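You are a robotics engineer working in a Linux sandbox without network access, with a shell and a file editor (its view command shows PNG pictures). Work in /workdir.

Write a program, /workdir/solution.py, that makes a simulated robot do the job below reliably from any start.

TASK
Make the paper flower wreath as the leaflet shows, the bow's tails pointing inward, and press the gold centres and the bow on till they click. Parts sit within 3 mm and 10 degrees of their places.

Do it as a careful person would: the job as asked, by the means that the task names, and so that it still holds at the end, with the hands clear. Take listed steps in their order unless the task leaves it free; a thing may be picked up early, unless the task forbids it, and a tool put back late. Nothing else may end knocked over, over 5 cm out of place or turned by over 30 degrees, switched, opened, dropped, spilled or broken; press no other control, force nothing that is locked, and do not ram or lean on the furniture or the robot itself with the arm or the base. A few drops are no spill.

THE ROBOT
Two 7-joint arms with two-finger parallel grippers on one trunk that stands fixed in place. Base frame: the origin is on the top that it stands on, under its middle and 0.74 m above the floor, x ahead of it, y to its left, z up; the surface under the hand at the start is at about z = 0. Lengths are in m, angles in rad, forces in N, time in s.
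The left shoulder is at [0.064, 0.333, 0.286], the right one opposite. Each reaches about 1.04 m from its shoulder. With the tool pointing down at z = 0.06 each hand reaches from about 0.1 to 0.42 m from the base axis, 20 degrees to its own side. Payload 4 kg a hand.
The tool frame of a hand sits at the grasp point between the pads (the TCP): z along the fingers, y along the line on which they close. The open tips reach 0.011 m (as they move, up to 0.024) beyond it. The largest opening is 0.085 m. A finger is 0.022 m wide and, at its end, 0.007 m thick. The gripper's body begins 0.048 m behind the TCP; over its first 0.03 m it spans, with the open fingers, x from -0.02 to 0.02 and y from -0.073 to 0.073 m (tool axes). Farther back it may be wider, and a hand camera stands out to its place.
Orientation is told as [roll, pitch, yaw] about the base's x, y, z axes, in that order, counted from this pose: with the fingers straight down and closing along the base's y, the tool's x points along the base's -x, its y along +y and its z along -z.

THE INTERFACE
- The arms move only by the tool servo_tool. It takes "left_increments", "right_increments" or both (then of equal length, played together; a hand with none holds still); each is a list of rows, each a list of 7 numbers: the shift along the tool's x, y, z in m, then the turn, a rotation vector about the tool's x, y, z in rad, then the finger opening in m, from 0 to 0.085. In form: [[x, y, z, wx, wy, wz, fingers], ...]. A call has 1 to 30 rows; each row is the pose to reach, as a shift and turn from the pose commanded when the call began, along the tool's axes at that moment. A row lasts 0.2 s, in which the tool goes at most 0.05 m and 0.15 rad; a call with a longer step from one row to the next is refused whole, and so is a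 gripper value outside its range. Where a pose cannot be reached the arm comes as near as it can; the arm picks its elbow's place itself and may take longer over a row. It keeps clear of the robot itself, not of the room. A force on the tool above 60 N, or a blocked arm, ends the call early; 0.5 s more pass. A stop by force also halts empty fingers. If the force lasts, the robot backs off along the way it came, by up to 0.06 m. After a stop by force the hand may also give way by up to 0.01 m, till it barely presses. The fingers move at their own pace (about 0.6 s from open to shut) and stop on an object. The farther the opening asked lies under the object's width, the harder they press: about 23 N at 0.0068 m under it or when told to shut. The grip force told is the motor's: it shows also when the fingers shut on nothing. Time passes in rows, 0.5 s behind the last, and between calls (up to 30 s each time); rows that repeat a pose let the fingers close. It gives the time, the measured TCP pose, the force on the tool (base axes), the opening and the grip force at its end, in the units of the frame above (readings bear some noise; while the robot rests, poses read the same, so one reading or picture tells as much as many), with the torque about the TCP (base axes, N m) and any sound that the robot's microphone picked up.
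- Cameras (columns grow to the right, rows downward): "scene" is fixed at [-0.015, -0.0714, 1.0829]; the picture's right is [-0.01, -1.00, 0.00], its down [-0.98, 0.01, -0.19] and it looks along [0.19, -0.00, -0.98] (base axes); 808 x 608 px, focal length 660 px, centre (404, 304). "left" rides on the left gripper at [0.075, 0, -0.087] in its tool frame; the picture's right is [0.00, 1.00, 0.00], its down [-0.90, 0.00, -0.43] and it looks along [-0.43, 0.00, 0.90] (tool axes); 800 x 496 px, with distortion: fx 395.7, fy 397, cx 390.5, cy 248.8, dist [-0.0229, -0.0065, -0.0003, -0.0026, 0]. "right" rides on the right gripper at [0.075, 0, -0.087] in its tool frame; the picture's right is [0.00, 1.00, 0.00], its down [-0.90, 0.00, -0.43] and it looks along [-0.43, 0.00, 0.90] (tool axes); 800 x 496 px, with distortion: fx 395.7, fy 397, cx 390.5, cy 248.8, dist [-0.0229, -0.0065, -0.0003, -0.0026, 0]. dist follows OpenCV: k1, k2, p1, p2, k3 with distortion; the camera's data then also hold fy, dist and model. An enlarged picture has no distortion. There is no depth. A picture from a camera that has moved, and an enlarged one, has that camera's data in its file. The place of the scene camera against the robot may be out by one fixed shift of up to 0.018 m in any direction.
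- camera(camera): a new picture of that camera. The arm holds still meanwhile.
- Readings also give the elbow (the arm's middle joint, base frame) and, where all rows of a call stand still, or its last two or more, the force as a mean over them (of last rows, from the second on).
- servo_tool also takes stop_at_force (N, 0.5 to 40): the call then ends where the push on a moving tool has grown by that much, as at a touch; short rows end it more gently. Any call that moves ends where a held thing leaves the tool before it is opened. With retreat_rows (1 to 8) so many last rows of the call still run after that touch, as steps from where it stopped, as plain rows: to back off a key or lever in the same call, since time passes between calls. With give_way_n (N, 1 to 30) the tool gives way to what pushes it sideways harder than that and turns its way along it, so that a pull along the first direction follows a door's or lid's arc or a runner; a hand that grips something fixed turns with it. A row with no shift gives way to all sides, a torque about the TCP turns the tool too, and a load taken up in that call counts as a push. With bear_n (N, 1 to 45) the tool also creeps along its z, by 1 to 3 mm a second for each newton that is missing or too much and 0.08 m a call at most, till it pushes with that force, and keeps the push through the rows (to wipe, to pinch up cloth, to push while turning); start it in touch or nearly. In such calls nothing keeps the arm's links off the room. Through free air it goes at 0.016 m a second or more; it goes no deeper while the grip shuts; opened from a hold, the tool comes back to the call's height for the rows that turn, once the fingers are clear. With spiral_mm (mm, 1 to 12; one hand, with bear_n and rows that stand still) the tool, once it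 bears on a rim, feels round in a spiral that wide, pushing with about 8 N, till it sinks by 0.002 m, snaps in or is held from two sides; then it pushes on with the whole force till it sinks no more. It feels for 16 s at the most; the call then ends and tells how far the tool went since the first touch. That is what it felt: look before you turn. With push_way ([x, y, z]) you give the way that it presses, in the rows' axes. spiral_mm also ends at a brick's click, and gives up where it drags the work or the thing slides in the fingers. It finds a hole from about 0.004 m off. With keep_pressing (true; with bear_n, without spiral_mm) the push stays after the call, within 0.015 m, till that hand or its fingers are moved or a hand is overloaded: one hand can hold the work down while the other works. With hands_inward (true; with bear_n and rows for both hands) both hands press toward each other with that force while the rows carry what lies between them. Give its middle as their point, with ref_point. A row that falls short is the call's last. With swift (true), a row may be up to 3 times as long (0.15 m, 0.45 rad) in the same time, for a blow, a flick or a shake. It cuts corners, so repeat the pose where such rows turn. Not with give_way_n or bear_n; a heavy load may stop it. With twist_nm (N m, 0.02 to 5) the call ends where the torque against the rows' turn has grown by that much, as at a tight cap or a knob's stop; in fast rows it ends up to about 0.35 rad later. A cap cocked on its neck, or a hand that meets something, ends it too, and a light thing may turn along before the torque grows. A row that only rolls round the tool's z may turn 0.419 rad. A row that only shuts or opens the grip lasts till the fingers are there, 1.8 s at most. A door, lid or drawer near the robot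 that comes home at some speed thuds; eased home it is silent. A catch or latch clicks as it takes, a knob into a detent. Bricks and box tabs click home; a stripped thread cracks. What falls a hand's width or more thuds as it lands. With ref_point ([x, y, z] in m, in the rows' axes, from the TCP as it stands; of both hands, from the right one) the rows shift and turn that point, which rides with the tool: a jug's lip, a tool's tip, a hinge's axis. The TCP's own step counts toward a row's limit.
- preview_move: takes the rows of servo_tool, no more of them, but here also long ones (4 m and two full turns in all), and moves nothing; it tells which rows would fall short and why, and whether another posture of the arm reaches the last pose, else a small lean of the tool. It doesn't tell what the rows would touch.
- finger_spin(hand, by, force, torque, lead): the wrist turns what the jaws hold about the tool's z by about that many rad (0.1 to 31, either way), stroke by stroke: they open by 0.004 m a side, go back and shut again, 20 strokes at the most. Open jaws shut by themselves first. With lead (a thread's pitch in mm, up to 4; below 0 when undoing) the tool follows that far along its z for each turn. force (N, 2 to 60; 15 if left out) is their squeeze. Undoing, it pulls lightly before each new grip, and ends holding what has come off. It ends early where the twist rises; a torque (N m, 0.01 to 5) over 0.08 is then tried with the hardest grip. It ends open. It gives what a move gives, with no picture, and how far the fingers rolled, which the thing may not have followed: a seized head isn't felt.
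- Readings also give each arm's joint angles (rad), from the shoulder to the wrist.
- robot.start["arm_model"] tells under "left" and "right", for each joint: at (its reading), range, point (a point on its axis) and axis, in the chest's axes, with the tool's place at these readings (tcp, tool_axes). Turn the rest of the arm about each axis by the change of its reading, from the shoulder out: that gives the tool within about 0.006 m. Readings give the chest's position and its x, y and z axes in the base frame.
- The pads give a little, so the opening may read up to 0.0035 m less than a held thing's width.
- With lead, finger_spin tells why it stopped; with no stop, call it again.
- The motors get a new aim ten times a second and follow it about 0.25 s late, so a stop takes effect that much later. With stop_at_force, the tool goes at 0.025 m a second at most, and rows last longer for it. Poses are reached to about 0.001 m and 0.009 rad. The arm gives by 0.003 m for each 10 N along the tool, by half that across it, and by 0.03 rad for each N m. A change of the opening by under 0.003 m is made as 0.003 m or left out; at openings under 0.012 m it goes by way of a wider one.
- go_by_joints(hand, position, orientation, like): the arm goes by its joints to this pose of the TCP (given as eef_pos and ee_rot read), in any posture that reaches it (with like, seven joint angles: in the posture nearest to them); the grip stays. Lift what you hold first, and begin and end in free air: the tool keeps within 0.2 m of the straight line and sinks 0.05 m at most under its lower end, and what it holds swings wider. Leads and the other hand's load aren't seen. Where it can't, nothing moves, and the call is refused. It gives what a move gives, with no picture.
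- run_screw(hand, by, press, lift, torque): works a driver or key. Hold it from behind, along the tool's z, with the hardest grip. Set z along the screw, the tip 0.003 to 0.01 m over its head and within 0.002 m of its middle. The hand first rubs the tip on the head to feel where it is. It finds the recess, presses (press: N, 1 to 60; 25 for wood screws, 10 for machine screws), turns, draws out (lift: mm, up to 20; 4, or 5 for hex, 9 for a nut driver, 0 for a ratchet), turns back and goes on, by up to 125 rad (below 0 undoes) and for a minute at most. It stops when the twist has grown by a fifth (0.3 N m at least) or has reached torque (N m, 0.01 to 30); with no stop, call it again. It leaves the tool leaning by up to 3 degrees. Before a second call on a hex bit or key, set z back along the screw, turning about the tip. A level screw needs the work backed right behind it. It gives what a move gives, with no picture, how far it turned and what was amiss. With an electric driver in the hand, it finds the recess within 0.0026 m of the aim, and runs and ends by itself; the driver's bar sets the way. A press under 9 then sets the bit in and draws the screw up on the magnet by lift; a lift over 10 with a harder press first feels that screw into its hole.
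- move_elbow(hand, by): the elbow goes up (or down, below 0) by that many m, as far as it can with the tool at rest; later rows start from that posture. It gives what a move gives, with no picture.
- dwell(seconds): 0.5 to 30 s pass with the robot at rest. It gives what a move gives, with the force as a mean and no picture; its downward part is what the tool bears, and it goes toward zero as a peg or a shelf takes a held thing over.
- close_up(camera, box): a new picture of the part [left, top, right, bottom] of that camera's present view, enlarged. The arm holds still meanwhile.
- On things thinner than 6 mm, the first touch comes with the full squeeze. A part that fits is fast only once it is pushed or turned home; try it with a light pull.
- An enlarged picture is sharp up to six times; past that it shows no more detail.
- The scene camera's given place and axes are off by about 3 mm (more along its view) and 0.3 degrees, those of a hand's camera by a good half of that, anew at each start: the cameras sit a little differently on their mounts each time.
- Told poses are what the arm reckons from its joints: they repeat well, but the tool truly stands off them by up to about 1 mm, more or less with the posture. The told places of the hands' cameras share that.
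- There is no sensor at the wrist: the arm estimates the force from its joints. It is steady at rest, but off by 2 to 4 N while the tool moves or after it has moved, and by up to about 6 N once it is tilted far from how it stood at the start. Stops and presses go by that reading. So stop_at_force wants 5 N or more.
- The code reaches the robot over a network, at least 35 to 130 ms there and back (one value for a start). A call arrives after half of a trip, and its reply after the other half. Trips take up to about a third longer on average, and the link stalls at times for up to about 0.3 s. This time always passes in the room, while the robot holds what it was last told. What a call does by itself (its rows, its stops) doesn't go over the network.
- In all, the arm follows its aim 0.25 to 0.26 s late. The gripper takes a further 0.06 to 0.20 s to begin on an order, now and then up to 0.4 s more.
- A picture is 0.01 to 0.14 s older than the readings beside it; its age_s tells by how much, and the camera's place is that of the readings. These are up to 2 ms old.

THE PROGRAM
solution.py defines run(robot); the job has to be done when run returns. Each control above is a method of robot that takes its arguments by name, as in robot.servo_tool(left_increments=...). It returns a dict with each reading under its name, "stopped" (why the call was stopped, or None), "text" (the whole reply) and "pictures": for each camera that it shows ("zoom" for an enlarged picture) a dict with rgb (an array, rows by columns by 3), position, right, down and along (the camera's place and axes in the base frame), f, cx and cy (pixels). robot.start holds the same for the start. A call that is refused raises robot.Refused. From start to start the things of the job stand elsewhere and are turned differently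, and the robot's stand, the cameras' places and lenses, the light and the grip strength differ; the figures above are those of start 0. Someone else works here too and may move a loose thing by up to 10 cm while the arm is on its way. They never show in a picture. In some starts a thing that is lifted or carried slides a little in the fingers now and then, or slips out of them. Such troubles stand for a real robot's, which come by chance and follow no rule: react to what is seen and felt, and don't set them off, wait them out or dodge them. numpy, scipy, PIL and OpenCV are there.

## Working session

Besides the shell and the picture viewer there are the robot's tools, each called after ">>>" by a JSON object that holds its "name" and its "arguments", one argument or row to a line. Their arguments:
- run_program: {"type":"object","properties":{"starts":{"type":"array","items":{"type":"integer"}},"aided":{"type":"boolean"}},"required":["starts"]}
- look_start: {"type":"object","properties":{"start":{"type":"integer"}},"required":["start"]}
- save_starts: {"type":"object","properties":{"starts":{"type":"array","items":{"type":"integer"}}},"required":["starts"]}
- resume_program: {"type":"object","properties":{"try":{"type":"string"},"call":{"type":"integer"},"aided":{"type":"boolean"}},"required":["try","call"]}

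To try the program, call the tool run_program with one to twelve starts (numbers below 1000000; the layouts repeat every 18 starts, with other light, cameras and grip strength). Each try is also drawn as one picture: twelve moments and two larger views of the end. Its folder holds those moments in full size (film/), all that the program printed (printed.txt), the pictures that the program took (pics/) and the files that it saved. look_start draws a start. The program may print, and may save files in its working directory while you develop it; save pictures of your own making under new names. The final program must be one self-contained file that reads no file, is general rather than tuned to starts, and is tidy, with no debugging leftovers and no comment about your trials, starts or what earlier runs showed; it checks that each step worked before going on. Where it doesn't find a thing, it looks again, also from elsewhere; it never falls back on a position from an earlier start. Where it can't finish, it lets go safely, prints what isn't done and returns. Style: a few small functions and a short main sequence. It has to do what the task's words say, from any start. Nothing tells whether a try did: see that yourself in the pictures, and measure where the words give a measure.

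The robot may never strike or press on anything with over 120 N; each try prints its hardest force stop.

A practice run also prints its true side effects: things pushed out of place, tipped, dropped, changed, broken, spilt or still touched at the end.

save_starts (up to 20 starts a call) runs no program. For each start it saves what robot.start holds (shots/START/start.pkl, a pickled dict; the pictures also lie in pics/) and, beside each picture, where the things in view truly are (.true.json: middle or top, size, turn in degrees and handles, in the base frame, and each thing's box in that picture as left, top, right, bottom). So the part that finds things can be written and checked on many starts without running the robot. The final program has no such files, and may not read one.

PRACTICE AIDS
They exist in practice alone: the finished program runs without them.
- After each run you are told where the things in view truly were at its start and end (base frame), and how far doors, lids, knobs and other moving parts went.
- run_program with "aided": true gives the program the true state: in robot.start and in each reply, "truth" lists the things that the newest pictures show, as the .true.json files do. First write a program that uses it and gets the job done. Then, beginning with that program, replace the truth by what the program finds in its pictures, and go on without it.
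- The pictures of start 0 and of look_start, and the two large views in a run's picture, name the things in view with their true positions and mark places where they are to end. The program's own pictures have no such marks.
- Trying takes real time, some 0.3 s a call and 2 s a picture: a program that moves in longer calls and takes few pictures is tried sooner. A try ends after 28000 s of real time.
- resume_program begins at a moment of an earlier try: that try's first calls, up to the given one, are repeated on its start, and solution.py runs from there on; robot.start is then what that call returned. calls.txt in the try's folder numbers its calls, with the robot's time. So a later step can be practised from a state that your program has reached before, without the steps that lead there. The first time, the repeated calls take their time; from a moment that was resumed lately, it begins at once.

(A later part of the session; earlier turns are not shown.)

```bash
cd /workdir && ls && wc -l src/* && cat src/a_kit.py src/b_vision.py
```

```text
build.sh
cal1.py
cal2.py
cal3.py
core.py
dev.py
e1.py
e2.py
e3.py
e4.py
g1.py
g2.py
g3.py
lay.py
lg.sh
lib0.py
lib1.py
pics
pv.py
runs
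shots
solution.py
src
src_bak1
src_bak2
start0
sub.py
t_bow.py
t_bow2.py
t_bow3.py
t_bow4.py
t_bow5.py
t_cs.py
t_cs2.py
t_cs3.py
t_cs4.py
t_dbg.py
t_dbg2.py
t_dbg3.py
t_det.py
t_g.py
t_leaf.py
t_lie.py
t_lie2.py
t_plan.py
t_rt.py
t_sq.py
t_top.py
t_v.py
t_vis.py
util.py
v
x1.py
x2.py
x3.py
x4.py
x5.py
x6.py
  221 src/a_kit.py
  296 src/b_vision.py
  209 src/c_arm.py
  142 src/d_room.py
  184 src/e_table.py
  327 src/f_job.py
 1379 total
"""Makes the paper flower wreath.

Each part is found in the pictures, taken with the arm and posture that clear the room best,
measured in the fingers, lined up over its peg, put on and checked. Lengths are in m, angles in
rad, and a pose is a 4 x 4 matrix in the base frame.
"""
import heapq
from collections.abc import Sequence
from dataclasses import dataclass
from itertools import product

import cv2
import numpy as np
from scipy.ndimage import map_coordinates
from scipy.optimize import least_squares
from scipy.spatial.transform import Rotation

MM = 0.001
DEG = np.pi / 180


class Setback(Exception):
    """A step did not work; it may be tried again."""


class Impasse(Exception):
    """The job cannot be finished."""


# ---------------------------------------------------------------- geometry

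def pose(position=(0, 0, 0), yaw=0.0, tilt=(0, 0)):
    """A pose turned by yaw about z, then by the rotation vector tilt about the base's x and y."""
    result = np.eye(4)
    result[:3, :3] = (Rotation.from_rotvec([*tilt, 0]) * Rotation.from_euler("z", yaw)).as_matrix()
    result[:3, 3] = position
    return result


def shifted(frame, x=0.0, y=0.0, z=0.0):
    return pose((x, y, z)) @ frame


def apply(frame, points):
    return np.asarray(points) @ frame[:3, :3].T + frame[:3, 3]


def yaw_of(frame):
    return np.arctan2(frame[1, 0] - frame[0, 1], frame[0, 0] + frame[1, 1])


def tilt_of(frame):
    return np.arccos(min(1.0, abs(frame[2, 2])))


def agree(a, b, distance, angle):
    """Whether two poses differ by less than a distance and an angle."""
    change = np.linalg.inv(a) @ b
    return length(change[:3, 3]) < distance and max(abs(yaw_of(change)), tilt_of(change)) < angle


def wrap(angle, period=2 * np.pi):
    return (angle + period / 2) % period - period / 2


def length(vectors):
    return np.linalg.norm(vectors, axis=-1)


def circle(radius, z, count=24):
    angles = np.linspace(0, 2 * np.pi, count + 1)
    return np.stack([radius * np.cos(angles), radius * np.sin(angles), np.full(count + 1, z)], 1)


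def edges(corners, spacing=np.inf, margin=0.0):
    """Short pieces (start, end) spread along a polyline, leaving out a margin at its corners."""
    pieces = []
    for a, b in zip(np.array(corners[:-1], float), np.array(corners[1:], float)):
        span = length(b - a)
        count = max(1, round(span / spacing))
        for along in margin + (span - 2 * margin) * (np.arange(count) + 0.5) / count:
            pieces.append([a + (b - a) * along / span, a + (b - a) * (along / span + 0.01)])
    return np.array(pieces)


# ---------------------------------------------------------------- the kit and the leaflet's plan

@dataclass(frozen=True, eq=False)
class Grip:
    """A way to take a part between the pads."""
    yaws: Sequence          # of the hand against the part, in degrees
    width: float
    height: float           # of the fingertips over the part's base
    squeeze: float          # by which the fingers are told to stand closer than the width
    leans: Sequence         # of the hand as it takes the part, in degrees; the best comes first
    mounts: bool = False    # whether it holds the part well enough to put it on a peg
    edge: float = 0.0       # how far the part is from the middle of the pads
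    sink: float = 0.0       # by which the hand aims lower, so that the fingertips bear on the part
    tipped: float = 0.0     # lean of the hand at which a fallen part tips back onto its base


@dataclass(frozen=True, eq=False)
class Lie:
    """A way in which a part may lie: how it then looks, and how it can be taken."""
    period: float           # turn after which it looks the same; 0 if it is round
    grips: tuple
    outline: np.ndarray
    marks: np.ndarray = None    # edges of its dark print, which lies to their left
    body: np.ndarray = None     # points on it, where its outline depends on the view


@dataclass(frozen=True, eq=False)
class Shape:
    """A kind of part. Its origin is the lower end of its hole."""
    radius: float           # of the circle that holds it
    areas: tuple            # least and most that it covers, seen from above
    seat: float             # height of its base on the wreath
    yaw: float              # on the wreath, whose y axis points to the bow
    floor: float            # height that the fingertips keep to clear the layer below
    clicks: bool
    upright: Lie
    fallen: tuple


GENTLE, FIRM = 0.0035, 0.008
ANY_LEAN = sorted(range(-30, 31, 6), key=abs)


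def flower_lies(rim, vein_end, flats, tips):
    """Six petals with veins on one face; rim holds their radii (mm) at 0, 7, ... 28 degrees."""
    def on_petal(x, y):
        return x, y, 3.4 + 0.305 * (np.hypot(x, y) - 8.5)

    def sixfold(*lines):
        return np.concatenate([apply(pose(yaw=k * 60 * DEG), np.concatenate(lines)) for k in range(6)]) * MM

    angles = np.arange(-28, 29, 7) * DEG
    petal = edges([on_petal(r * np.cos(a), r * np.sin(a)) for r, a in zip(np.r_[rim[:0:-1], rim], angles)])
    strip = [on_petal(x, y) for x, y in
             ((8.5, -0.35), (vein_end, -0.35), (vein_end, 0.35), (8.5, 0.35), (8.5, -0.35))]
    ends = np.concatenate([edges(strip[1:3]), edges(strip[3:5])])
    sides = [edges(side, (vein_end - 8.5) / 4, 0.7) for side in (strip[0:2], strip[2:4])]
    top = on_petal(rim[0], 0)[2]
    hole = edges(circle(2.4, 0, 18))[:3]
    grips = (Grip(range(0, 360, 60), flats, 0.0012, GENTLE, [0], mounts=True),
             Grip(range(30, 360, 60), tips, 0.002, GENTLE, ANY_LEAN))
    by_hub = Grip(range(0, 360, 30), 0.0135, (top - 2.3) * MM, 0.002, [-8], edge=-0.006, sink=0.0022,
                  tipped=86 * DEG)
    return (Lie(60 * DEG, grips, sixfold(petal, sides[0], hole[:1] + (0, 0, 3)), sixfold(ends, ends, *sides)),
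            (Lie(60 * DEG, (by_hub,), sixfold(petal - (0, 0, 0.8), hole) * (1, 1, -1) + (0, 0, top * MM)),))


def centre_lies():
    """A cylinder with a dome; once fallen it rests at any slant, with its hole toward its +x."""
    body = np.concatenate([circle(r, z, 36)[:-1] for r, z in ((6, 0), (6, 9.5), (4.4, 12), (2, 13))]) * MM
    across = tuple(Grip([yaw], 0.0125, 0.002, FIRM, ANY_LEAN, edge=0.006, tipped=70 * DEG) for yaw in (0, 180))
    fallen = []
    for slant in (90, 120, 150, 180):
        frame = pose(tilt=(0, -slant * DEG)) @ pose((0, 0, -0.0065))
        frame = shifted(frame, z=-apply(frame, body)[:, 2].min())
        hole = apply(frame, edges(circle(2.4 * MM, 0, 16)))
        fallen.append(Lie(360 * DEG, across, hole[:0] if slant == 90 else hole, body=apply(frame, body)))
    grip = Grip(range(0, 360, 20), 0.0125, 0.0048, FIRM, ANY_LEAN, mounts=True)
    return Lie(0, (grip,), hole[:0], body=body), tuple(fallen)


def bow_lies():
    """Two loops with dark insets and two tails, which point along its -y."""
    inset = edges([(8.4, -1.6, 10.2), (25.5, -7.3, 10.2), (25.5, 8.7, 10.2), (8.4, 1.6, 10.2),
                   (8.4, -1.6, 10.2)], 3, 1) * MM
    loop = edges([(7, -4.4, 10.2), (29, -11.5, 10.2), (29, 13.3, 10.2), (7, 4.8, 10.2)], 4, 3) * MM
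    tail = edges([(2.4, -9, 1.4), (9.1, -29.8, 1.4), (13, -23.8, 1.4), (19.9, -25, 1.4),
                  (12.2, -9, 1.4)], 3, 0.5) * MM

    def mirrored(*lines):
        return np.concatenate([*lines, np.concatenate(lines)[:, ::-1] * (-1, 1, 1)])

    grips = (Grip([0, 180], 0.014, 0.003, GENTLE, ANY_LEAN, mounts=True),
             Grip([90, 270], 0.0584, 0.0035, GENTLE, ANY_LEAN))
    by_loops = Grip([270], 0.0584, 0.003, GENTLE, sorted(ANY_LEAN), tipped=78 * DEG)
    return (Lie(360 * DEG, grips, mirrored(inset, loop, tail), mirrored(inset)),
            (Lie(360 * DEG, (by_loops,), mirrored(loop, tail) * (1, 1, 0) + (0, 0, 0.0115)),))


SHAPES = {
    "leaf": Shape(0.0285, (1200e-6, 2700e-6), 0.009, 0, 0.011, False,
                  *flower_lies([28.3, 27.4, 25.3, 22.7, 18.7], 23.95, 0.0507, 0.057)),
    "large": Shape(0.024, (1120e-6, 2300e-6), 0.012, 30 * DEG, 0.020, False,
                   *flower_lies([23.8, 23.6, 23.2, 21.9, 18.6], 19.94, 0.0452, 0.048)),
    "small": Shape(0.0166, (500e-6, 1120e-6), 0.015, 0, 0.0215, False,
                   *flower_lies([16.6, 16.5, 16.1, 15.3, 13.0], 13.85, 0.0316, 0.0335)),
    "centre": Shape(0.006, (30e-6, 350e-6), 0.018, 0, 0.021, True, *centre_lies()),
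    "bow": Shape(0.032, (550e-6, 2000e-6), 0.009, 0, 0.010, True, *bow_lies()),
}

RING_INNER, RING_OUTER, RING_TOP, PEG_CIRCLE = 0.047, 0.095, 0.009, 0.071
PEGS = {"white": (200 * DEG, 0.0245), "red": (270 * DEG, 0.0245), "blue": (340 * DEG, 0.0245),
        "bow": (90 * DEG, 0.017)}      # bearing on the ring, height of the tip
FLOWERS = ("white", "red", "blue")
STEPS = ([("leaf", "green", peg) for peg in FLOWERS]            # shape, colour, peg
         + [("large", peg, peg) for peg in FLOWERS]
         + [("small", peg, peg) for peg in FLOWERS]
         + [("centre", "gold", peg) for peg in FLOWERS]
         + [("bow", "purple", "bow")])

# The leaflet's frame lies at the middle of its foot, x toward its back. Its drawings of the ring
# are given by their middle (to the left, up the sheet) and their half height.
LEAFLET_HALF, LEAFLET_SHEET, LEAFLET_SLOPE, LEAFLET_DEPTH = 0.21, 0.30, 61.5 * DEG, 0.18
DRAWINGS = ((0.152, 0.19, 0.035), (0.051, 0.19, 0.035), (-0.05, 0.19, 0.035), (-0.15, 0.19, 0.035),
            (0.151, 0.058, 0.035), (-0.05, 0.07, 0.035), (-0.15, 0.065, 0.046))


def on_leaflet(left, up):
    return np.stack([0.003 + up * np.cos(LEAFLET_SLOPE), left, up * np.sin(LEAFLET_SLOPE)], -1)


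def peg_tip(ring, peg):
    bearing, height = PEGS[peg]
    return apply(ring, [PEG_CIRCLE * np.cos(bearing), PEG_CIRCLE * np.sin(bearing), height])


# ---------------------------------------------------------------- pictures

HUES = {"red": (1.3, 0.1), "purple": (0.65, 0.9), "blue": (-0.46, 0.42), "green": (-0.42, -0.65),
        "gold": (0.27, -1.1)}       # log(R / G) and log(B / G) against the grey of the table


class Picture:
    """A picture without distortion, kept as the logarithm of its colours, with its camera."""

    def __init__(self, log, position, axes, focal, centre):
        self.log, self.position, self.axes = log, position, axes
        self.focal, self.centre = focal, centre

    @classmethod
    def of(cls, data, shift=0.0):
        rgb = np.ascontiguousarray(data["rgb"])
        focal = np.array([data["f"], data.get("fy", data["f"])])
        centre = np.array([data["cx"], data["cy"]])
        if data.get("dist") is not None:
            matrix = np.array([[focal[0], 0, centre[0]], [0, focal[1], centre[1]], [0, 0, 1]])
            rgb = cv2.undistort(rgb, matrix, np.array(data["dist"], float))
        axes = np.array([data["right"], data["down"], data["along"]], float)
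        return cls(np.log(rgb.astype(np.float32) + 8), np.add(data["position"], shift), axes,
                   focal, centre - 0.5)

    def depth(self, points):
        return (points - self.position) @ self.axes[2]

    def project(self, points):
        local = (points - self.position) @ self.axes.T
        return self.centre + self.focal * local[..., :2] / np.maximum(local[..., 2:], 1e-3)

    def at_height(self, pixel, z):
        ray = np.r_[(pixel - self.centre) / self.focal, 1] @ self.axes
        return self.position + ray * (z - self.position[2]) / ray[2]

    def box(self, point, half):
        """The pixels' box, of the picture's own proportions, that holds what is within half of point."""
        size = np.array(self.log.shape[1::-1])
        span = size * np.clip(2 * half * self.focal[1] / self.depth(point) / size[1], 1 / 6, 1)
        corner = np.clip(self.project(point) - span / 2, 0, size - span)
        return [int(value) for value in (*corner, *(corner + span))]

    def around(self, point, half, step):
        """The part within half of a point, resampled so that a pixel there measures step."""
        scale = max(self.depth(point), 0.02) / (self.focal * step)
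        size = round(half / step)
        offset = size - self.project(point) * scale
        log = self.log
        if scale[0] < 0.9:
            log = cv2.GaussianBlur(log, (0, 0), 0.4 / scale[0])
        log = cv2.warpAffine(log, np.c_[np.diag(scale), offset], (2 * size, 2 * size),
                             flags=cv2.INTER_CUBIC, borderMode=cv2.BORDER_REPLICATE)
        return Picture(log, self.position, self.axes, self.focal * scale,
                       self.centre * scale + offset)


def sample(image, pixels, order=1):
    return map_coordinates(image, [pixels[..., 1], pixels[..., 0]], order=order)


def blur(image, sigma):
    return cv2.GaussianBlur(image, (0, 0), sigma)


def goldness(log):
    """Positive on gold, near zero or below on the table, the ring and the flowers."""
    red, green, blue = np.moveaxis(log, -1, 0)
    return np.minimum(green - blue, 4 * (red - green) + 0.6) - 2 * np.maximum(red - green - 0.6, 0)


def edge_field(log, spread):
    """The direction of the edges at each pixel, as a complex number of twice their angle."""
    smooth = blur(log, 0.9)
    slope = (cv2.Sobel(smooth, cv2.CV_32F, 1, 0) + 1j * cv2.Sobel(smooth, cv2.CV_32F, 0, 1)) / 8
    field = (slope ** 2).sum(2) / ((np.abs(slope) ** 2).sum(2) + 0.02 ** 2)
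    return blur(field.real.astype(np.float32), spread) + 1j * blur(field.imag.astype(np.float32), spread)


def match(picture, outlines, point, reach, step=0.25 * MM, bonus=None):
    """Finds which of the outlines shows best near point: its index, its level shift and its score."""
    size = max(length(lines - point).max() for lines in outlines)
    view = picture.around(point, size + reach + 4 * step, step)
    field = edge_field(view.log, 1.5)
    span = round(reach / step)
    best = (0, np.zeros(3), -np.inf)
    for index, lines in enumerate(outlines):
        pixels = view.project(lines)
        along = (pixels[:, 1] - pixels[:, 0]) @ [1, 1j]
        corners = np.clip(np.round(pixels[:, 0]).astype(int) - span, 0, len(field) - 2 * span - 1)
        score = sum((field[v:v + 2 * span + 1, u:u + 2 * span + 1] * weight).real
                    for (u, v), weight in zip(corners, -np.conj(along / np.abs(along)) ** 2))
        score /= len(lines)
        if bonus is not None:
            low = len(field) // 2 - span
            score += bonus(view.log)[low:low + 2 * span + 1, low:low + 2 * span + 1]
        if score.max() > best[2]:
            move = np.array(np.unravel_index(score.argmax(), score.shape))[::-1] - span
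            best = (index, view.at_height(view.project(point) + move, point[2]) - point, score.max())
    return best


def refine(view, image, lines_at, start, reaches):
    """Fits the parameters of lines_at to edges of image that are darker on the lines' left.

    Gives the parameters and the share of the lines that then lie on an edge.
    """
    values = np.array(start, float)
    for reach in reaches:
        pixels = view.project(lines_at(values))
        along = pixels[:, 1] - pixels[:, 0]
        normals = along[:, ::-1] * [-1, 1] / length(along)[:, None]
        offsets = np.arange(-reach - 1, reach + 1.01, 0.125)
        profile = sample(image, pixels[:, :1] + offsets[:, None] * normals[:, None], 3)
        rise = profile[:, 16:] - profile[:, :-16]
        found = pixels[:, 0] + offsets[8:-8][rise.argmax(1), None] * normals
        clear = rise.max(1) > 0.3 * np.median(rise.max(1))

        def misses(trial):
            return ((view.project(lines_at(trial)[:, 0]) - found) * normals).sum(1) * clear

        values = least_squares(misses, values, loss="cauchy", f_scale=max(0.6, reach / 5)).x
    return values, np.mean(clear & (np.abs(misses(values)) < 1.0))


def nudged(frame, values):
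    """The frame shifted by three values in mm and turned by up to three more, in degrees."""
    result = shifted(frame, *values[:3] * MM)
    turn = np.r_[values[3:], 0, 0, 0][:3] * DEG
    result[:3, :3] = Rotation.from_rotvec(turn).as_matrix() @ frame[:3, :3]
    return result


def outline(picture, lie, frame):
    """The edges that a part so placed shows to the camera."""
    lines = apply(frame, lie.outline)
    if lie.body is None:
        return lines
    points = apply(frame, lie.body)
    hull = cv2.convexHull(picture.project(points).astype(np.float32), returnPoints=False)[:, 0]
    return np.concatenate([lines, edges(points[np.r_[hull, hull[0]]], 1 * MM)])


def rough_pose(picture, lie, guess, reach, turn=np.pi, step=0.5 * MM):
    """The guessed pose of a part, shifted level and turned onto its outline, and its score."""
    turn = min(turn, lie.period / 2)
    guesses = [guess @ pose(yaw=angle) for angle in np.arange(-turn, turn + DEG, 3 * DEG)]
    outlines = [outline(picture, lie, frame) for frame in guesses]
    index, shift, score = match(picture, outlines, guess[:3, 3], reach, step)
    return shifted(guesses[index], *shift), score


def close_pose(picture, lie, guess, reach, turn):
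    """The pose of a part in an enlarged picture, and its score; a print gives height and tilt, too."""
    frame, score = rough_pose(picture, lie, guess, reach, turn, 0.25 * MM if lie.body is None else 0.15 * MM)
    if lie.marks is None:
        return frame, score
    view = picture.around(frame[:3, 3], length(lie.marks).max() + 0.016, 0.1 * MM)
    values, share = refine(view, blur(view.log.mean(2), 1.4),
                           lambda trial: apply(nudged(frame, trial), lie.marks), np.zeros(6), (10, 7, 4, 3))
    return nudged(frame, values), share * (share > 0.75)


def find_peg(picture, guess, reach):
    """The middle of the flat tip of a peg near guess, or None."""
    def gold_core(log):
        return np.clip(blur(goldness(log), 4), 0, 0.5)

    rim = edges(circle(1 * MM, 0, 20)) + guess
    _, shift, score = match(picture, [rim], guess, reach, 0.08 * MM, gold_core)
    return guess + shift if score > 0.6 else None


def camera_shift(picture, tool, opening):
    """How far a hand's camera truly sits off its told place, judged by the pads, and how well they fit."""
    inner, sole = edges([(-11, 0, -36), (-11, 0, -6)], 3), edges([(-6, 0, 0), (7, 0, 0)], 3)
    tip, heel = edges([(11, 1, -3.7), (11, 6, -3.7)], 1), edges([(-11, 3, -37.5), (-11, 0.5, -37.5)], 1)
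    pad = np.concatenate([inner, sole, tip, heel])[:, ::-1] * MM + (0, opening / 2, tip_reach(opening))
    lines = apply(tool, np.concatenate([pad, pad[:, ::-1] * [1, -1, 1]]))
    values, share = refine(picture, blur(picture.log.mean(2), 0.7), lambda trial: lines - trial * MM,
                           np.zeros(3), (16, 12, 8, 4, 2))
    return tool[:3, :3].T @ values * MM, share


def find_leaflet(pictures):
    """The leaflet's frame, from where its green drawings show, and how well they do."""
    def drawn(scales):
        units = np.concatenate([circle(scale, 0, 7)[:-1] for scale in scales])
        return np.concatenate([on_leaflet(left + 0.045 * units[:, 0], up + half * units[:, 1])
                               for left, up, half in DRAWINGS])

    def green_share(places, points):
        return sum(sample(green, picture.project(places[:, None] + points), 0).mean(1)
                   for picture, green in zip(pictures, greens))

    logs = [picture.log - np.median(picture.log - picture.log[..., 1:2], axis=(0, 1)) for picture in pictures]
    greens = [blur((log @ (-1, 2, -1) > 0.22).astype(np.float32), 1.5) for log in logs]
    place, yaw = np.array([0.45, 0, 0]), 0.0
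    for reach, step, turn, turn_step, ink, paper in ((0.33, 0.015, 72, 6, (0.72, 0.8), (0.25, 1.25)),
                                                     (0.021, 0.003, 6, 1, (0.62, 0.88), (0.33, 1.12))):
        grid = np.arange(-reach, reach + 1e-6, step)
        places = place + np.array(list(product(grid, grid, [0])))
        yaws = yaw + np.arange(-turn, turn + 1, turn_step) * DEG
        scores = np.array([green_share(places, apply(pose(yaw=angle), drawn(ink)))
                           - green_share(places, apply(pose(yaw=angle), drawn(paper))) for angle in yaws])
        best = np.unravel_index(scores.argmax(), scores.shape)
        place, yaw = places[best[1]], yaws[best[0]]
    return pose(place, yaw), scores.max()


CELL, REGION = 0.002, 0.6       # the top view's grid; how far from the ring parts may lie
TABLE = np.stack(np.meshgrid(np.arange(-0.1, 0.9, CELL), np.arange(-0.8, 0.8, CELL), [0.005],
                             indexing="ij"), -1)[:, :, 0]


def cell_of(point):
    index = np.round((point[:2] - TABLE[0, 0, :2]) / CELL).astype(int)
    return tuple(np.clip(index, 0, np.array(TABLE.shape[:2]) - 1))


def top_view(picture, leaflet, spheres):
    """The table from above: a mask for each colour, and the mask of what the picture shows."""
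    shown = np.ones(picture.log.shape[:2], np.uint8)
    for *middle, radius in spheres:
        depth = picture.depth(np.array(middle))
        if depth > radius:
            pixel = np.round(picture.project(np.array(middle))).astype(int)
            cv2.circle(shown, tuple(pixel.tolist()), int(picture.focal[0] * radius / depth), 0, -1)
    pixels = picture.project(TABLE).astype(np.float32)
    shown = cv2.remap(shown, pixels, None, cv2.INTER_NEAREST) > 0

    local = apply(np.linalg.inv(leaflet), TABLE)
    eye = apply(np.linalg.inv(leaflet), picture.position)
    normal = np.array([-np.sin(LEAFLET_SLOPE), 0, np.cos(LEAFLET_SLOPE)])
    share = np.clip(eye @ normal / ((eye - local) @ normal + 1e-9), 0, 1)
    hit = eye + (local - eye) * share[..., None]
    shown &= ~((local[..., 0] > -0.008) & (np.abs(hit[..., 1]) < LEAFLET_HALF + 0.012)
               & (hit[..., 2] < LEAFLET_SHEET)) & (local[..., 0] < LEAFLET_DEPTH)
    distance = length(TABLE - picture.position)
    shown &= (distance < 2 * picture.position[2]) & (picture.depth(TABLE) > 0.02)

    log = cv2.remap(blur(picture.log, 0.6), pixels, None, cv2.INTER_LINEAR)
    if not shown.any():
        return {name: shown for name in (*HUES, "white")}, shown
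    tint = log[..., ::2] - log[..., 1:2]
    tint -= np.median(tint[shown & (length(tint) < 0.25)], axis=0)
    hue = (tint @ np.array([value / length(value) for value in HUES.values()]).T).argmax(-1)
    masks = {name: (hue == k) & (length(tint) > 0.42 * length(value)) & shown
             for k, (name, value) in enumerate(HUES.items())}
    light = np.where(shown, log.mean(-1), 9).astype(np.float32)
    ground = cv2.morphologyEx(light, cv2.MORPH_OPEN, cv2.getStructuringElement(cv2.MORPH_ELLIPSE, (29, 29)))
    bare = (shown & (length(tint) < 0.25) & (light > np.median(light[shown]) - 0.4)).astype(np.float32)
    ground = np.maximum(ground, cv2.blur(light * bare, (61, 61)) / (cv2.blur(bare, (61, 61)) + 1e-6))
    masks["white"] = (light > ground + 0.16) & (bare > 0)
    return masks, shown


def find_blobs(masks, shown):
    """Patches in a top view with the colour and size of a part: (kind, colour, place)."""
    kinds = {"green": ("leaf",), "gold": ("centre",), "purple": ("bow",)}
    inside = cv2.erode(shown.astype(np.uint8), np.ones((5, 5)))
    for colour, mask in masks.items():
        mask = cv2.morphologyEx(mask.astype(np.uint8), cv2.MORPH_CLOSE, np.ones((3, 3)))
        if colour == "white":
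            mask = cv2.morphologyEx(mask, cv2.MORPH_OPEN, np.ones((3, 3)))
        for contour in cv2.findContours(mask, cv2.RETR_EXTERNAL, cv2.CHAIN_APPROX_NONE)[0]:
            (column, row), radius = cv2.minEnclosingCircle(contour)
            area = (cv2.contourArea(contour) + len(contour) / 2 + 1) * CELL ** 2
            for kind in kinds.get(colour, ("large", "small")):
                least, most = SHAPES[kind].areas
                if (least < area < most and abs(radius * CELL - SHAPES[kind].radius) < 0.007
                        and inside[contour[:, 0, 1], contour[:, 0, 0]].mean() > 0.75):
                    yield kind, colour, (TABLE[0, 0] + CELL * np.array([row, column, 0])) * (1, 1, 0)


def find_ring(masks):
    """The middle of the ring in a top view, and the share of it that shows."""
    distance = length(np.mgrid[-58:59, -58:59].T * CELL)
    band = ((distance > RING_INNER) & (distance < RING_OUTER)).astype(np.float32)
    kernel = (band - (1 - band) * (distance < 0.115)) / band.sum()
    score = cv2.filter2D(masks["green"].astype(np.float32), -1, kernel.astype(np.float32))
    return TABLE[np.unravel_index(score.argmax(), score.shape)] * [1, 1, 0], score.max()


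def ring_pose(picture, middle):
    """The ring's pose, from the uneven spacing of its pegs, and how well they show."""
    rims = np.concatenate([edges(circle(r, RING_TOP, 60)) for r in (RING_INNER, RING_OUTER)])
    _, shift, _ = match(picture, [rims + middle], middle, 0.01, 0.5 * MM)
    view = picture.around(middle, 0.12, 0.5 * MM)
    gold = cv2.dilate(np.clip(blur(goldness(view.log), 1.2), 0, 0.5), np.ones((5, 5)))
    rings = [pose(middle + shift, yaw) for yaw in np.arange(0, 360, 0.5) * DEG]
    tips = np.array([[peg_tip(ring, peg) for peg in PEGS] for ring in rings])
    score = sample(blur(gold, 2), view.project(tips)).mean(1) / 0.5
    return rings[score.argmax()], score.max()
```

```bash
cd /workdir && cat src/c_arm.py src/d_room.py
```

```text
# ---------------------------------------------------------------- the robot's body

FINGERS_DOWN = np.diag([-1.0, 1.0, -1.0, 1.0])
UPPER_ARM, FOREARM, HAND = 0.4208, 0.3143, 0.3095
WIDE_OPEN, PAD_HALF = 0.085, 0.011
CAMERA = np.array([0.075, 0, -0.087])       # in the tool frame
HOVER = 0.075       # height of the TCP at which the fingers clear everything on the table
MAST = np.array([(0, 0, 0.03, 0.05), (0, 0, 0.075, 0.045), (0.04, 0, 0.11, 0.036),
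                 (0, 0, 0.115, 0.04), (-0.07, 0, 0.115, 0.045)]
                + [(0.033 - 0.265 * z, 0, z, 0.027) for z in np.arange(0.16, 1.0, 0.035)])
HAND_SPHERES = 16


def tip_reach(opening):
    """How far the fingertips stand beyond the TCP at this opening."""
    return np.interp(opening, (0, 0.015, 0.03, 0.046, 0.057, 0.066, 0.085),
                     (0.0240, 0.0242, 0.0234, 0.0215, 0.0196, 0.0173, 0.0108))


def fingertips(opening):
    """The outer corners of the fingertips in the tool frame."""
    return np.array(list(product((-PAD_HALF, PAD_HALF), (-opening / 2 - 0.007, opening / 2 + 0.007),
                                 [tip_reach(opening)])))


def at_hover(tool):
    return shifted(tool, z=HOVER - tool[2, 3])


def hand_spheres(opening):
    """Spheres (x, y, z, radius) round the hand in the tool frame; the fingers come first."""
    tip, half = tip_reach(opening), opening / 2
    paired = ((0, half + 0.004, tip - 0.01, 0.013), (0, half + 0.009, tip - 0.035, 0.016),
              (0, 0.03 + 0.6 * half, -0.045, 0.022), (0, 0.035 + 0.3 * half, -0.07, 0.022),
              (0.055, 0.025, -0.162, 0.025))
    return np.array([(x, side * y, z, r) for x, y, z, r in paired for side in (1, -1)]
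                    + [(0.08, 0, -0.097, 0.022), (0, 0, -0.09, 0.042), (0, 0, -0.13, 0.042),
                       (0, 0, -0.175, 0.043), (0, 0, -0.22, 0.04), (0, 0, -0.265, 0.04)])


def gap(a, b):
    """The least distance between the spheres a (..., n, 4) and the spheres b (m, 4)."""
    squares = ((a[..., :3] ** 2).sum(-1)[..., None] + (b[:, :3] ** 2).sum(-1)
               - 2 * a[..., :3] @ b[:, :3].T)
    return (np.sqrt(np.maximum(squares, 0)) - a[..., 3:] - b[:, 3]).min((-1, -2))


class Chain:
    """The kinematics of one arm, for many postures at once."""

    def __init__(self, start, side):
        model, chest = start["arm_model"][side], np.array(start["chest position"])
        self.zero, self.limits = np.array(model["at"]), np.array(model["range"])
        self.points = np.array(model["point"]) + chest
        self.axes = np.array(model["axis"]) / length(model["axis"])[:, None]
        self.tcp, self.tool_axes = np.array(model["tcp"]) + chest, np.array(model["tool_axes"]).T
        self.shoulder = np.array([*self.points[0, :2], self.points[1, 2]])
        self.column = np.array([(*self.shoulder[:2], z, 0.048) for z in np.arange(0.03, 0.3, 0.042)])

    def forward(self, joints):
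        """The joints' points and axes and the tool's poses."""
        turn, shift = np.tile(np.eye(3), (len(joints), 1, 1)), np.zeros((len(joints), 3))
        points, axes = [], []
        for point, axis, angles in zip(self.points, self.axes, (joints - self.zero).T):
            points.append(turn @ point + shift)
            axes.append(turn @ axis)
            turn = turn @ Rotation.from_rotvec(angles[:, None] * axis).as_matrix()
            shift = points[-1] - turn @ point
        tools = np.tile(np.eye(4), (len(joints), 1, 1))
        tools[:, :3, :3], tools[:, :3, 3] = turn @ self.tool_axes, turn @ self.tcp + shift
        return np.stack(points, 1), np.stack(axes, 1), tools

    def upright(self, tools):
        """Postures near the tool poses with the elbow straight over the line to the wrist."""
        wrist = tools[:, :3, 3] - HAND * tools[:, :3, 2] - self.shoulder
        span = np.clip(length(wrist), 0.2, 0.73)
        joints = np.zeros((len(tools), 7))
        joints[:, 0] = np.arctan2(wrist[:, 1], wrist[:, 0]) * np.sign(self.axes[0, 2])
        joints[:, 1] = (np.arctan2(length(wrist[:, :2]), wrist[:, 2])
                        - np.arccos((UPPER_ARM ** 2 + span ** 2 - FOREARM ** 2) / (2 * UPPER_ARM * span)))
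        joints[:, 3] = np.arccos((span ** 2 - UPPER_ARM ** 2 - FOREARM ** 2) / (2 * UPPER_ARM * FOREARM))
        joints[:, 5] = np.pi - joints[:, 1] - joints[:, 3]
        _, axes, reached = self.forward(joints)
        have, want = reached[:, :3, 0], tools[:, :3, 0]
        joints[:, 6] = np.arctan2((np.cross(have, want) * axes[:, 6]).sum(1), (have * want).sum(1))
        return joints

    def round_about(self, places, rolls, degrees):
        """Upright postures every so many degrees round the shoulder, at places (radius, height)."""
        tools = [pose((*self.shoulder[:2], height), bearing * DEG) @ pose((radius, 0, 0)) @ FINGERS_DOWN
                 for (radius, height), bearing in product(places, range(-120, 121, degrees))]
        return np.array([(*joints[:6], roll) for joints in self.upright(np.array(tools)) for roll in rolls])

    def inverse(self, tools, seeds):
        """Postures for the tool poses that keep the seeds' third joint, and which are usable."""
        joints, free = seeds.copy(), [0, 1, 3, 4, 5, 6]
        for _ in range(16):
            flipped = np.cos(joints[:, 4]) < -0.1       # the wrist has two postures for each pose
            joints[flipped, 4:] = joints[flipped, 4:] * (1, -1, 1) + (np.pi, 0, np.pi)
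            points, axes, reached = self.forward(joints)
            turn = Rotation.from_matrix(tools[:, :3, :3] @ reached[:, :3, :3].transpose(0, 2, 1))
            error = np.hstack([tools[:, :3, 3] - reached[:, :3, 3], 0.3 * turn.as_rotvec()])
            levers = reached[:, None, :3, 3] - points
            jacobian = np.concatenate([np.cross(axes, levers), 0.3 * axes], 2)[:, free]
            step = np.linalg.solve(jacobian @ jacobian.transpose(0, 2, 1) + 1e-5 * np.eye(6),
                                   jacobian @ error[..., None])[..., 0]
            joints[:, free] += step / np.maximum(1, np.abs(step).max(1, keepdims=True) / 0.5)
        joints = wrap(joints)
        spare = np.minimum(joints - self.limits[:, 0] - (0.2, 0.1, 0.2, 0.3, 0.2, 0.1, 0.2),
                           self.limits[:, 1] - joints - (0.2, 0.1, 0.2, 0.04, 0.2, 0.1, 0.2))
        return joints, (length(error) < 1 * MM) & (spare > 0).all(1)

    def spheres(self, joints, opening):
        """Spheres round the moving links, from the fingers to the shoulder."""
        points, axes, tools = self.forward(joints)
        hand = hand_spheres(opening)
        middles = [tools[:, :3, :3] @ sphere[:3] + tools[:, :3, 3] for sphere in hand]
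        radii = list(hand[:, 3])
        for joint, above, wide, radius in ((5, 3, 0.022, 0.044), (3, 1, 0.026, 0.053), (1, None, 0.026, 0.053)):
            middles += [points[:, joint] + side * wide * axes[:, joint] for side in (1, -1)]
            radii += [radius] * 2
            if above is not None:
                shares = np.arange(1, 7) / 7
                middles += [points[:, joint] + s * (points[:, above] - points[:, joint]) for s in shares]
                radii += [radius - 0.002] * 6
        middles = np.stack(middles, 1)
        return np.concatenate([middles, np.broadcast_to(np.array(radii)[:, None], (*middles.shape[:2], 1))], 2)


class Arm:
    """One arm with its hand and camera: its latest readings, its aim and what it holds."""

    def __init__(self, robot, side):
        self.robot, self.side, self.chain = robot, side, Chain(robot.start, side)
        self.load, self.opening, self.clicked = None, WIDE_OPEN, False
        self.read(robot.start)
        self.aim = self.first_tool = self.tool
        self.first_picture = Picture.of(robot.start["pictures"][side])
        self.camera_shift, self.camera_fit = np.zeros(3), 0.55
        self.calibrate(self.first_picture)

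    def read(self, reply):
        self.tool = pose(reply[f"{self.side}_eef_pos"])
        self.tool[:3, :3] = Rotation.from_euler("xyz", reply[f"{self.side}_ee_rot"]).as_matrix()
        self.tool = self.tool @ FINGERS_DOWN
        self.joints = np.array(reply[f"{self.side}_joint angles"])
        self.width = reply[f"{self.side}_grip_width"]
        self.gripping = reply[f"{self.side}_grasp_force"] > 0.7
        self.force = np.array(reply[f"{self.side}_contact_force"])
        self.clicked |= "snap" in str(reply.get("heard"))

    def arrive(self, reply, aim):
        """Takes in the reply to a move; tells whether the move ran to its end."""
        self.read(reply)
        self.aim = self.tool if reply["stopped"] else aim
        if self.load and not self.gripping:
            self.load.part.frame, self.load = pose((*self.tool[:2, 3], 0)), None
            raise Setback("the part left the fingers")
        return not reply["stopped"]

    def spheres(self):
        spheres = [*self.chain.spheres(self.joints[None], self.width)[0], *self.chain.column]
        if self.load:
            spheres.append((*(self.tool @ self.load.hold)[:3, 3], self.load.part.shape.radius + 0.008))
        return np.array(spheres)

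    def swing(self, joints):
        """Goes to a posture along the straight line in the joints."""
        tool = self.chain.forward(joints[None])[2][0]
        angles = Rotation.from_matrix((tool @ FINGERS_DOWN)[:3, :3]).as_euler("xyz")
        reply = self.robot.go_by_joints(hand=self.side, position=tool[:3, 3].tolist(),
                                        orientation=angles.tolist(), like=joints.tolist())
        if not self.arrive(reply, tool):
            raise Setback(f"the {self.side} arm was stopped on its way")

    def move(self, target, step=0.02, **options):
        """Moves the tool straight to a pose nearby, by at most step in a row, and lets it settle."""
        change = np.linalg.inv(self.aim) @ target
        shift = np.r_[change[:3, 3], Rotation.from_matrix(change[:3, :3]).as_rotvec()]
        count = int(np.clip(np.ceil(max(length(shift[:3]) / step, length(shift[3:]) / 0.1)), 1, 28))
        rows = [[*(shift * min(1, k / count)).tolist(), float(self.opening)] for k in range(1, count + 3)]
        return self.arrive(self.robot.servo_tool(**{f"{self.side}_increments": rows}, **options), target)

    def set_fingers(self, opening):
        if opening != self.opening:
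            self.opening = opening
            self.move(self.aim)

    def rise(self):
        if self.tool[2, 3] < HOVER - 2 * MM:
            self.move(at_hover(self.aim), 0.01)

    def calibrate(self, picture):
        if self.camera_fit < 0.85 and self.width > 0.04 and not self.load:
            shift, fit = camera_shift(picture, self.tool, self.width)
            if fit > self.camera_fit:
                self.camera_shift, self.camera_fit = shift, fit

    def look(self, point=None, half=None):
        """A picture from the hand; with a point, an enlarged one of what lies within half of it."""
        if point is None:
            data = self.robot.camera(camera=self.side)["pictures"][self.side]
            self.calibrate(Picture.of(data))
        else:
            box = self.first_picture.box(apply(self.first_tool @ np.linalg.inv(self.tool), point), half)
            data = self.robot.close_up(camera=self.side, box=box)["pictures"]["zoom"]
        return Picture.of(data, self.tool[:3, :3] @ self.camera_shift)


# ---------------------------------------------------------------- moving through the room

@dataclass(eq=False)
class Way:
    """Postures of an arm: the first is reached through free air, the others by short moves."""
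    cost: float
    arm: Arm
    joints: np.ndarray
    opening: float
    choice: object


class Room:
    """Keeps the arms clear of leaflet, walls, robot and table. One works while the other rests."""

    def __init__(self, arms, leaflet):
        self.arms, self.leaflet = arms, leaflet
        self.sides, self.rests = (np.inf, -np.inf), {}
        for arm in arms:
            self.widen(arm.chain.shoulder, 0.11)
            for *middle, radius in arm.spheres():
                self.widen(middle, radius + 0.005)
        for arm in arms:
            other = self.other(arm).chain
            postures = arm.chain.round_about([(0.3, 0.42)], (0, 1.6, -1.6), 5)
            clear = np.minimum(self.clearance(arm, postures, WIDE_OPEN, other.column).min(1), 0.025)
            apart = np.minimum(length(arm.chain.forward(postures)[2][:, :3, 3] - other.shoulder), 0.72)
            self.rests[arm] = postures[np.argmax(20 * clear + apart - 0.01 * np.abs(postures[:, 6]))]

    def other(self, arm):
        return self.arms[arm is self.arms[0]]

    def widen(self, point, margin):
        """Walls may stand at the sides, so the arms stay near where something is known to be."""
        lateral = apply(np.linalg.inv(self.leaflet), point)[1]
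        self.sides = min(self.sides[0], lateral - margin), max(self.sides[1], lateral + margin)

    def free(self, points):
        """The distances of points from the leaflet and from the walls."""
        x, y, z = np.moveaxis(apply(np.linalg.inv(self.leaflet), points), -1, 0)
        off_sheet = np.maximum(z * np.cos(LEAFLET_SLOPE) - x * np.sin(LEAFLET_SLOPE),
                               z - LEAFLET_SHEET * np.sin(LEAFLET_SLOPE))
        leaflet = np.hypot(np.maximum(off_sheet, 0), np.maximum(np.abs(y) - LEAFLET_HALF, 0))
        walls = np.minimum.reduce([LEAFLET_DEPTH - x, y - self.sides[0], self.sides[1] - y])
        return np.stack([leaflet - 0.01, walls])

    def clearance(self, arm, joints, opening, others):
        """For each posture, the room left to leaflet, walls, robot and, lastly, the table."""
        spheres = arm.chain.spheres(joints, opening)[:, :-2]        # the shoulder stays in its place
        robot = np.minimum(gap(spheres, np.concatenate([MAST, others])),
                           gap(spheres[:, :HAND_SPHERES], arm.chain.column))
        return np.stack([*(self.free(spheres[..., :3]) - spheres[..., 3]).min(-1), robot - 0.008,
                         3 * ((spheres[..., 2] - spheres[..., 3]).min(1) - 0.038)], 1)

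    def ways(self, arm, opening, options):
        """The options (cost, tool poses, choice) that the arm can follow, with their full cost."""
        other = self.other(arm)
        others = np.concatenate([other.chain.spheres(self.rests[other][None], WIDE_OPEN)[0],
                                 other.chain.column])
        costs, runs, choices = zip(*options)
        tools = np.reshape(runs, (-1, 4, 4))
        seeds, shape, ways = arm.chain.upright(tools), np.shape(runs)[:2], []
        for swivel in (0, -0.6, 0.6):
            seeds[:, 2] = swivel
            joints, usable = arm.chain.inverse(tools, seeds)
            clear = np.zeros(len(tools))
            clear[usable] = self.clearance(arm, joints[usable], opening, others)[:, :3].min(1)
            joints, clear = joints.reshape(*shape, 7), clear.reshape(shape).min(1)
            cost = (np.array(costs) + 40 * np.maximum(0.04 - clear, 0) + abs(swivel)
                    + 0.3 * np.abs(joints[:, 0] - arm.joints).max(1)
                    + np.maximum(0.8 - joints[:, :, 3].min(1), 0))
            good = (clear > 0) & (np.ptp(joints, axis=1).max(1) < 1)
            ways += [Way(cost[k], arm, joints[k], opening, choices[k]) for k in np.flatnonzero(good)]
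        return ways

    def route(self, arm, goal):
        """The shortest chain of postures to goal with clear straight lines between them, or None."""
        others = self.other(arm).spheres()
        places = (0.28, 0.11), (0.4, 0.11), (0.52, 0.11), (0.65, 0.11), (0.27, 0.22), (0.3, 0.42)
        lifted = np.array([arm.joints, goal]) - (0, 0.25, 0, 0, 0, 0, 0)
        stops = np.vstack([lifted, arm.chain.round_about(places, (arm.joints[6], goal[6]), 15)])
        stops = stops[self.clearance(arm, stops, arm.opening, others).min(1) > 0.015]
        nodes = np.vstack([arm.joints, goal, stops])
        needed = np.minimum(self.clearance(arm, nodes, arm.opening, others), 0.022) - 0.005
        steps = length((nodes[:, None] - nodes) * (1, 1, 1, 1, 0.5, 0.5, 0.3)) + 0.2
        if arm.load:        # is carried low
            steps[:, 2:] += 10 * np.abs(arm.chain.forward(stops)[2][:, 2, 3] - 0.11)
        queue, reached, checks = [(0, 0, [0])], set(), 0
        while queue and checks < 1500:
            _, cost, path = heapq.heappop(queue)
            if path[-1] in reached:
                continue
            checks += 1
            ends = nodes[[path[-2:][0], path[-1]]]
            line = np.linspace(*ends, 2 + int(np.abs(np.diff(ends, axis=0) * (25, 25, 25, 25, 15, 15, 8)).max()))
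            if (self.clearance(arm, line, arm.opening, others) < needed[path[-2:]].min(0)).any():
                continue
            if path[-1] == 1:
                return nodes[path]
            reached.add(path[-1])
            for k in set(range(len(nodes))) - reached:
                total = cost + steps[path[-1], k]
                heapq.heappush(queue, (total + 1.5 * (steps[k, 1] - 0.2), total, path + [k]))
        return None

    def travel(self, arm, goal):
        """Takes the arm through free air to a posture; tells whether there was a route."""
        path = self.route(arm, goal)
        if path is None:
            return False
        try:
            for a, b in zip(path[:-1], path[1:]):
                for joints in np.linspace(a, b, 2 + int(np.abs(b - a)[:6].max() / 1.1))[1:]:
                    arm.swing(joints)
        except arm.robot.Refused:
            return False
        return True

    def rest(self, arm):
        points = arm.chain.forward(np.array([arm.joints, self.rests[arm]]))[0]
        return length(points[0] - points[1]).max() < 0.02 or self.travel(arm, self.rests[arm])

    def withdraw(self):
        for arm in (*self.arms, self.arms[0]):
            self.rest(arm)

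    def go(self, ways):
        """Takes an arm to the beginning of the best way that can be reached, and gives that way."""
        for _ in range(min(len(ways), 10)):
            way = min(ways, key=lambda way: way.cost)
            arm, other = way.arm, self.other(way.arm)
            if self.rest(other) or (self.rest(arm) and self.rest(other)):
                if not arm.load:
                    arm.set_fingers(way.opening)
                if self.travel(arm, way.joints[0]):
                    return way
            for alike in ways:
                if alike.arm is arm:
                    alike.cost += 3 * np.exp(-2 * length(alike.joints[0] - way.joints[0]))
        raise Setback("no arm can get there")
```

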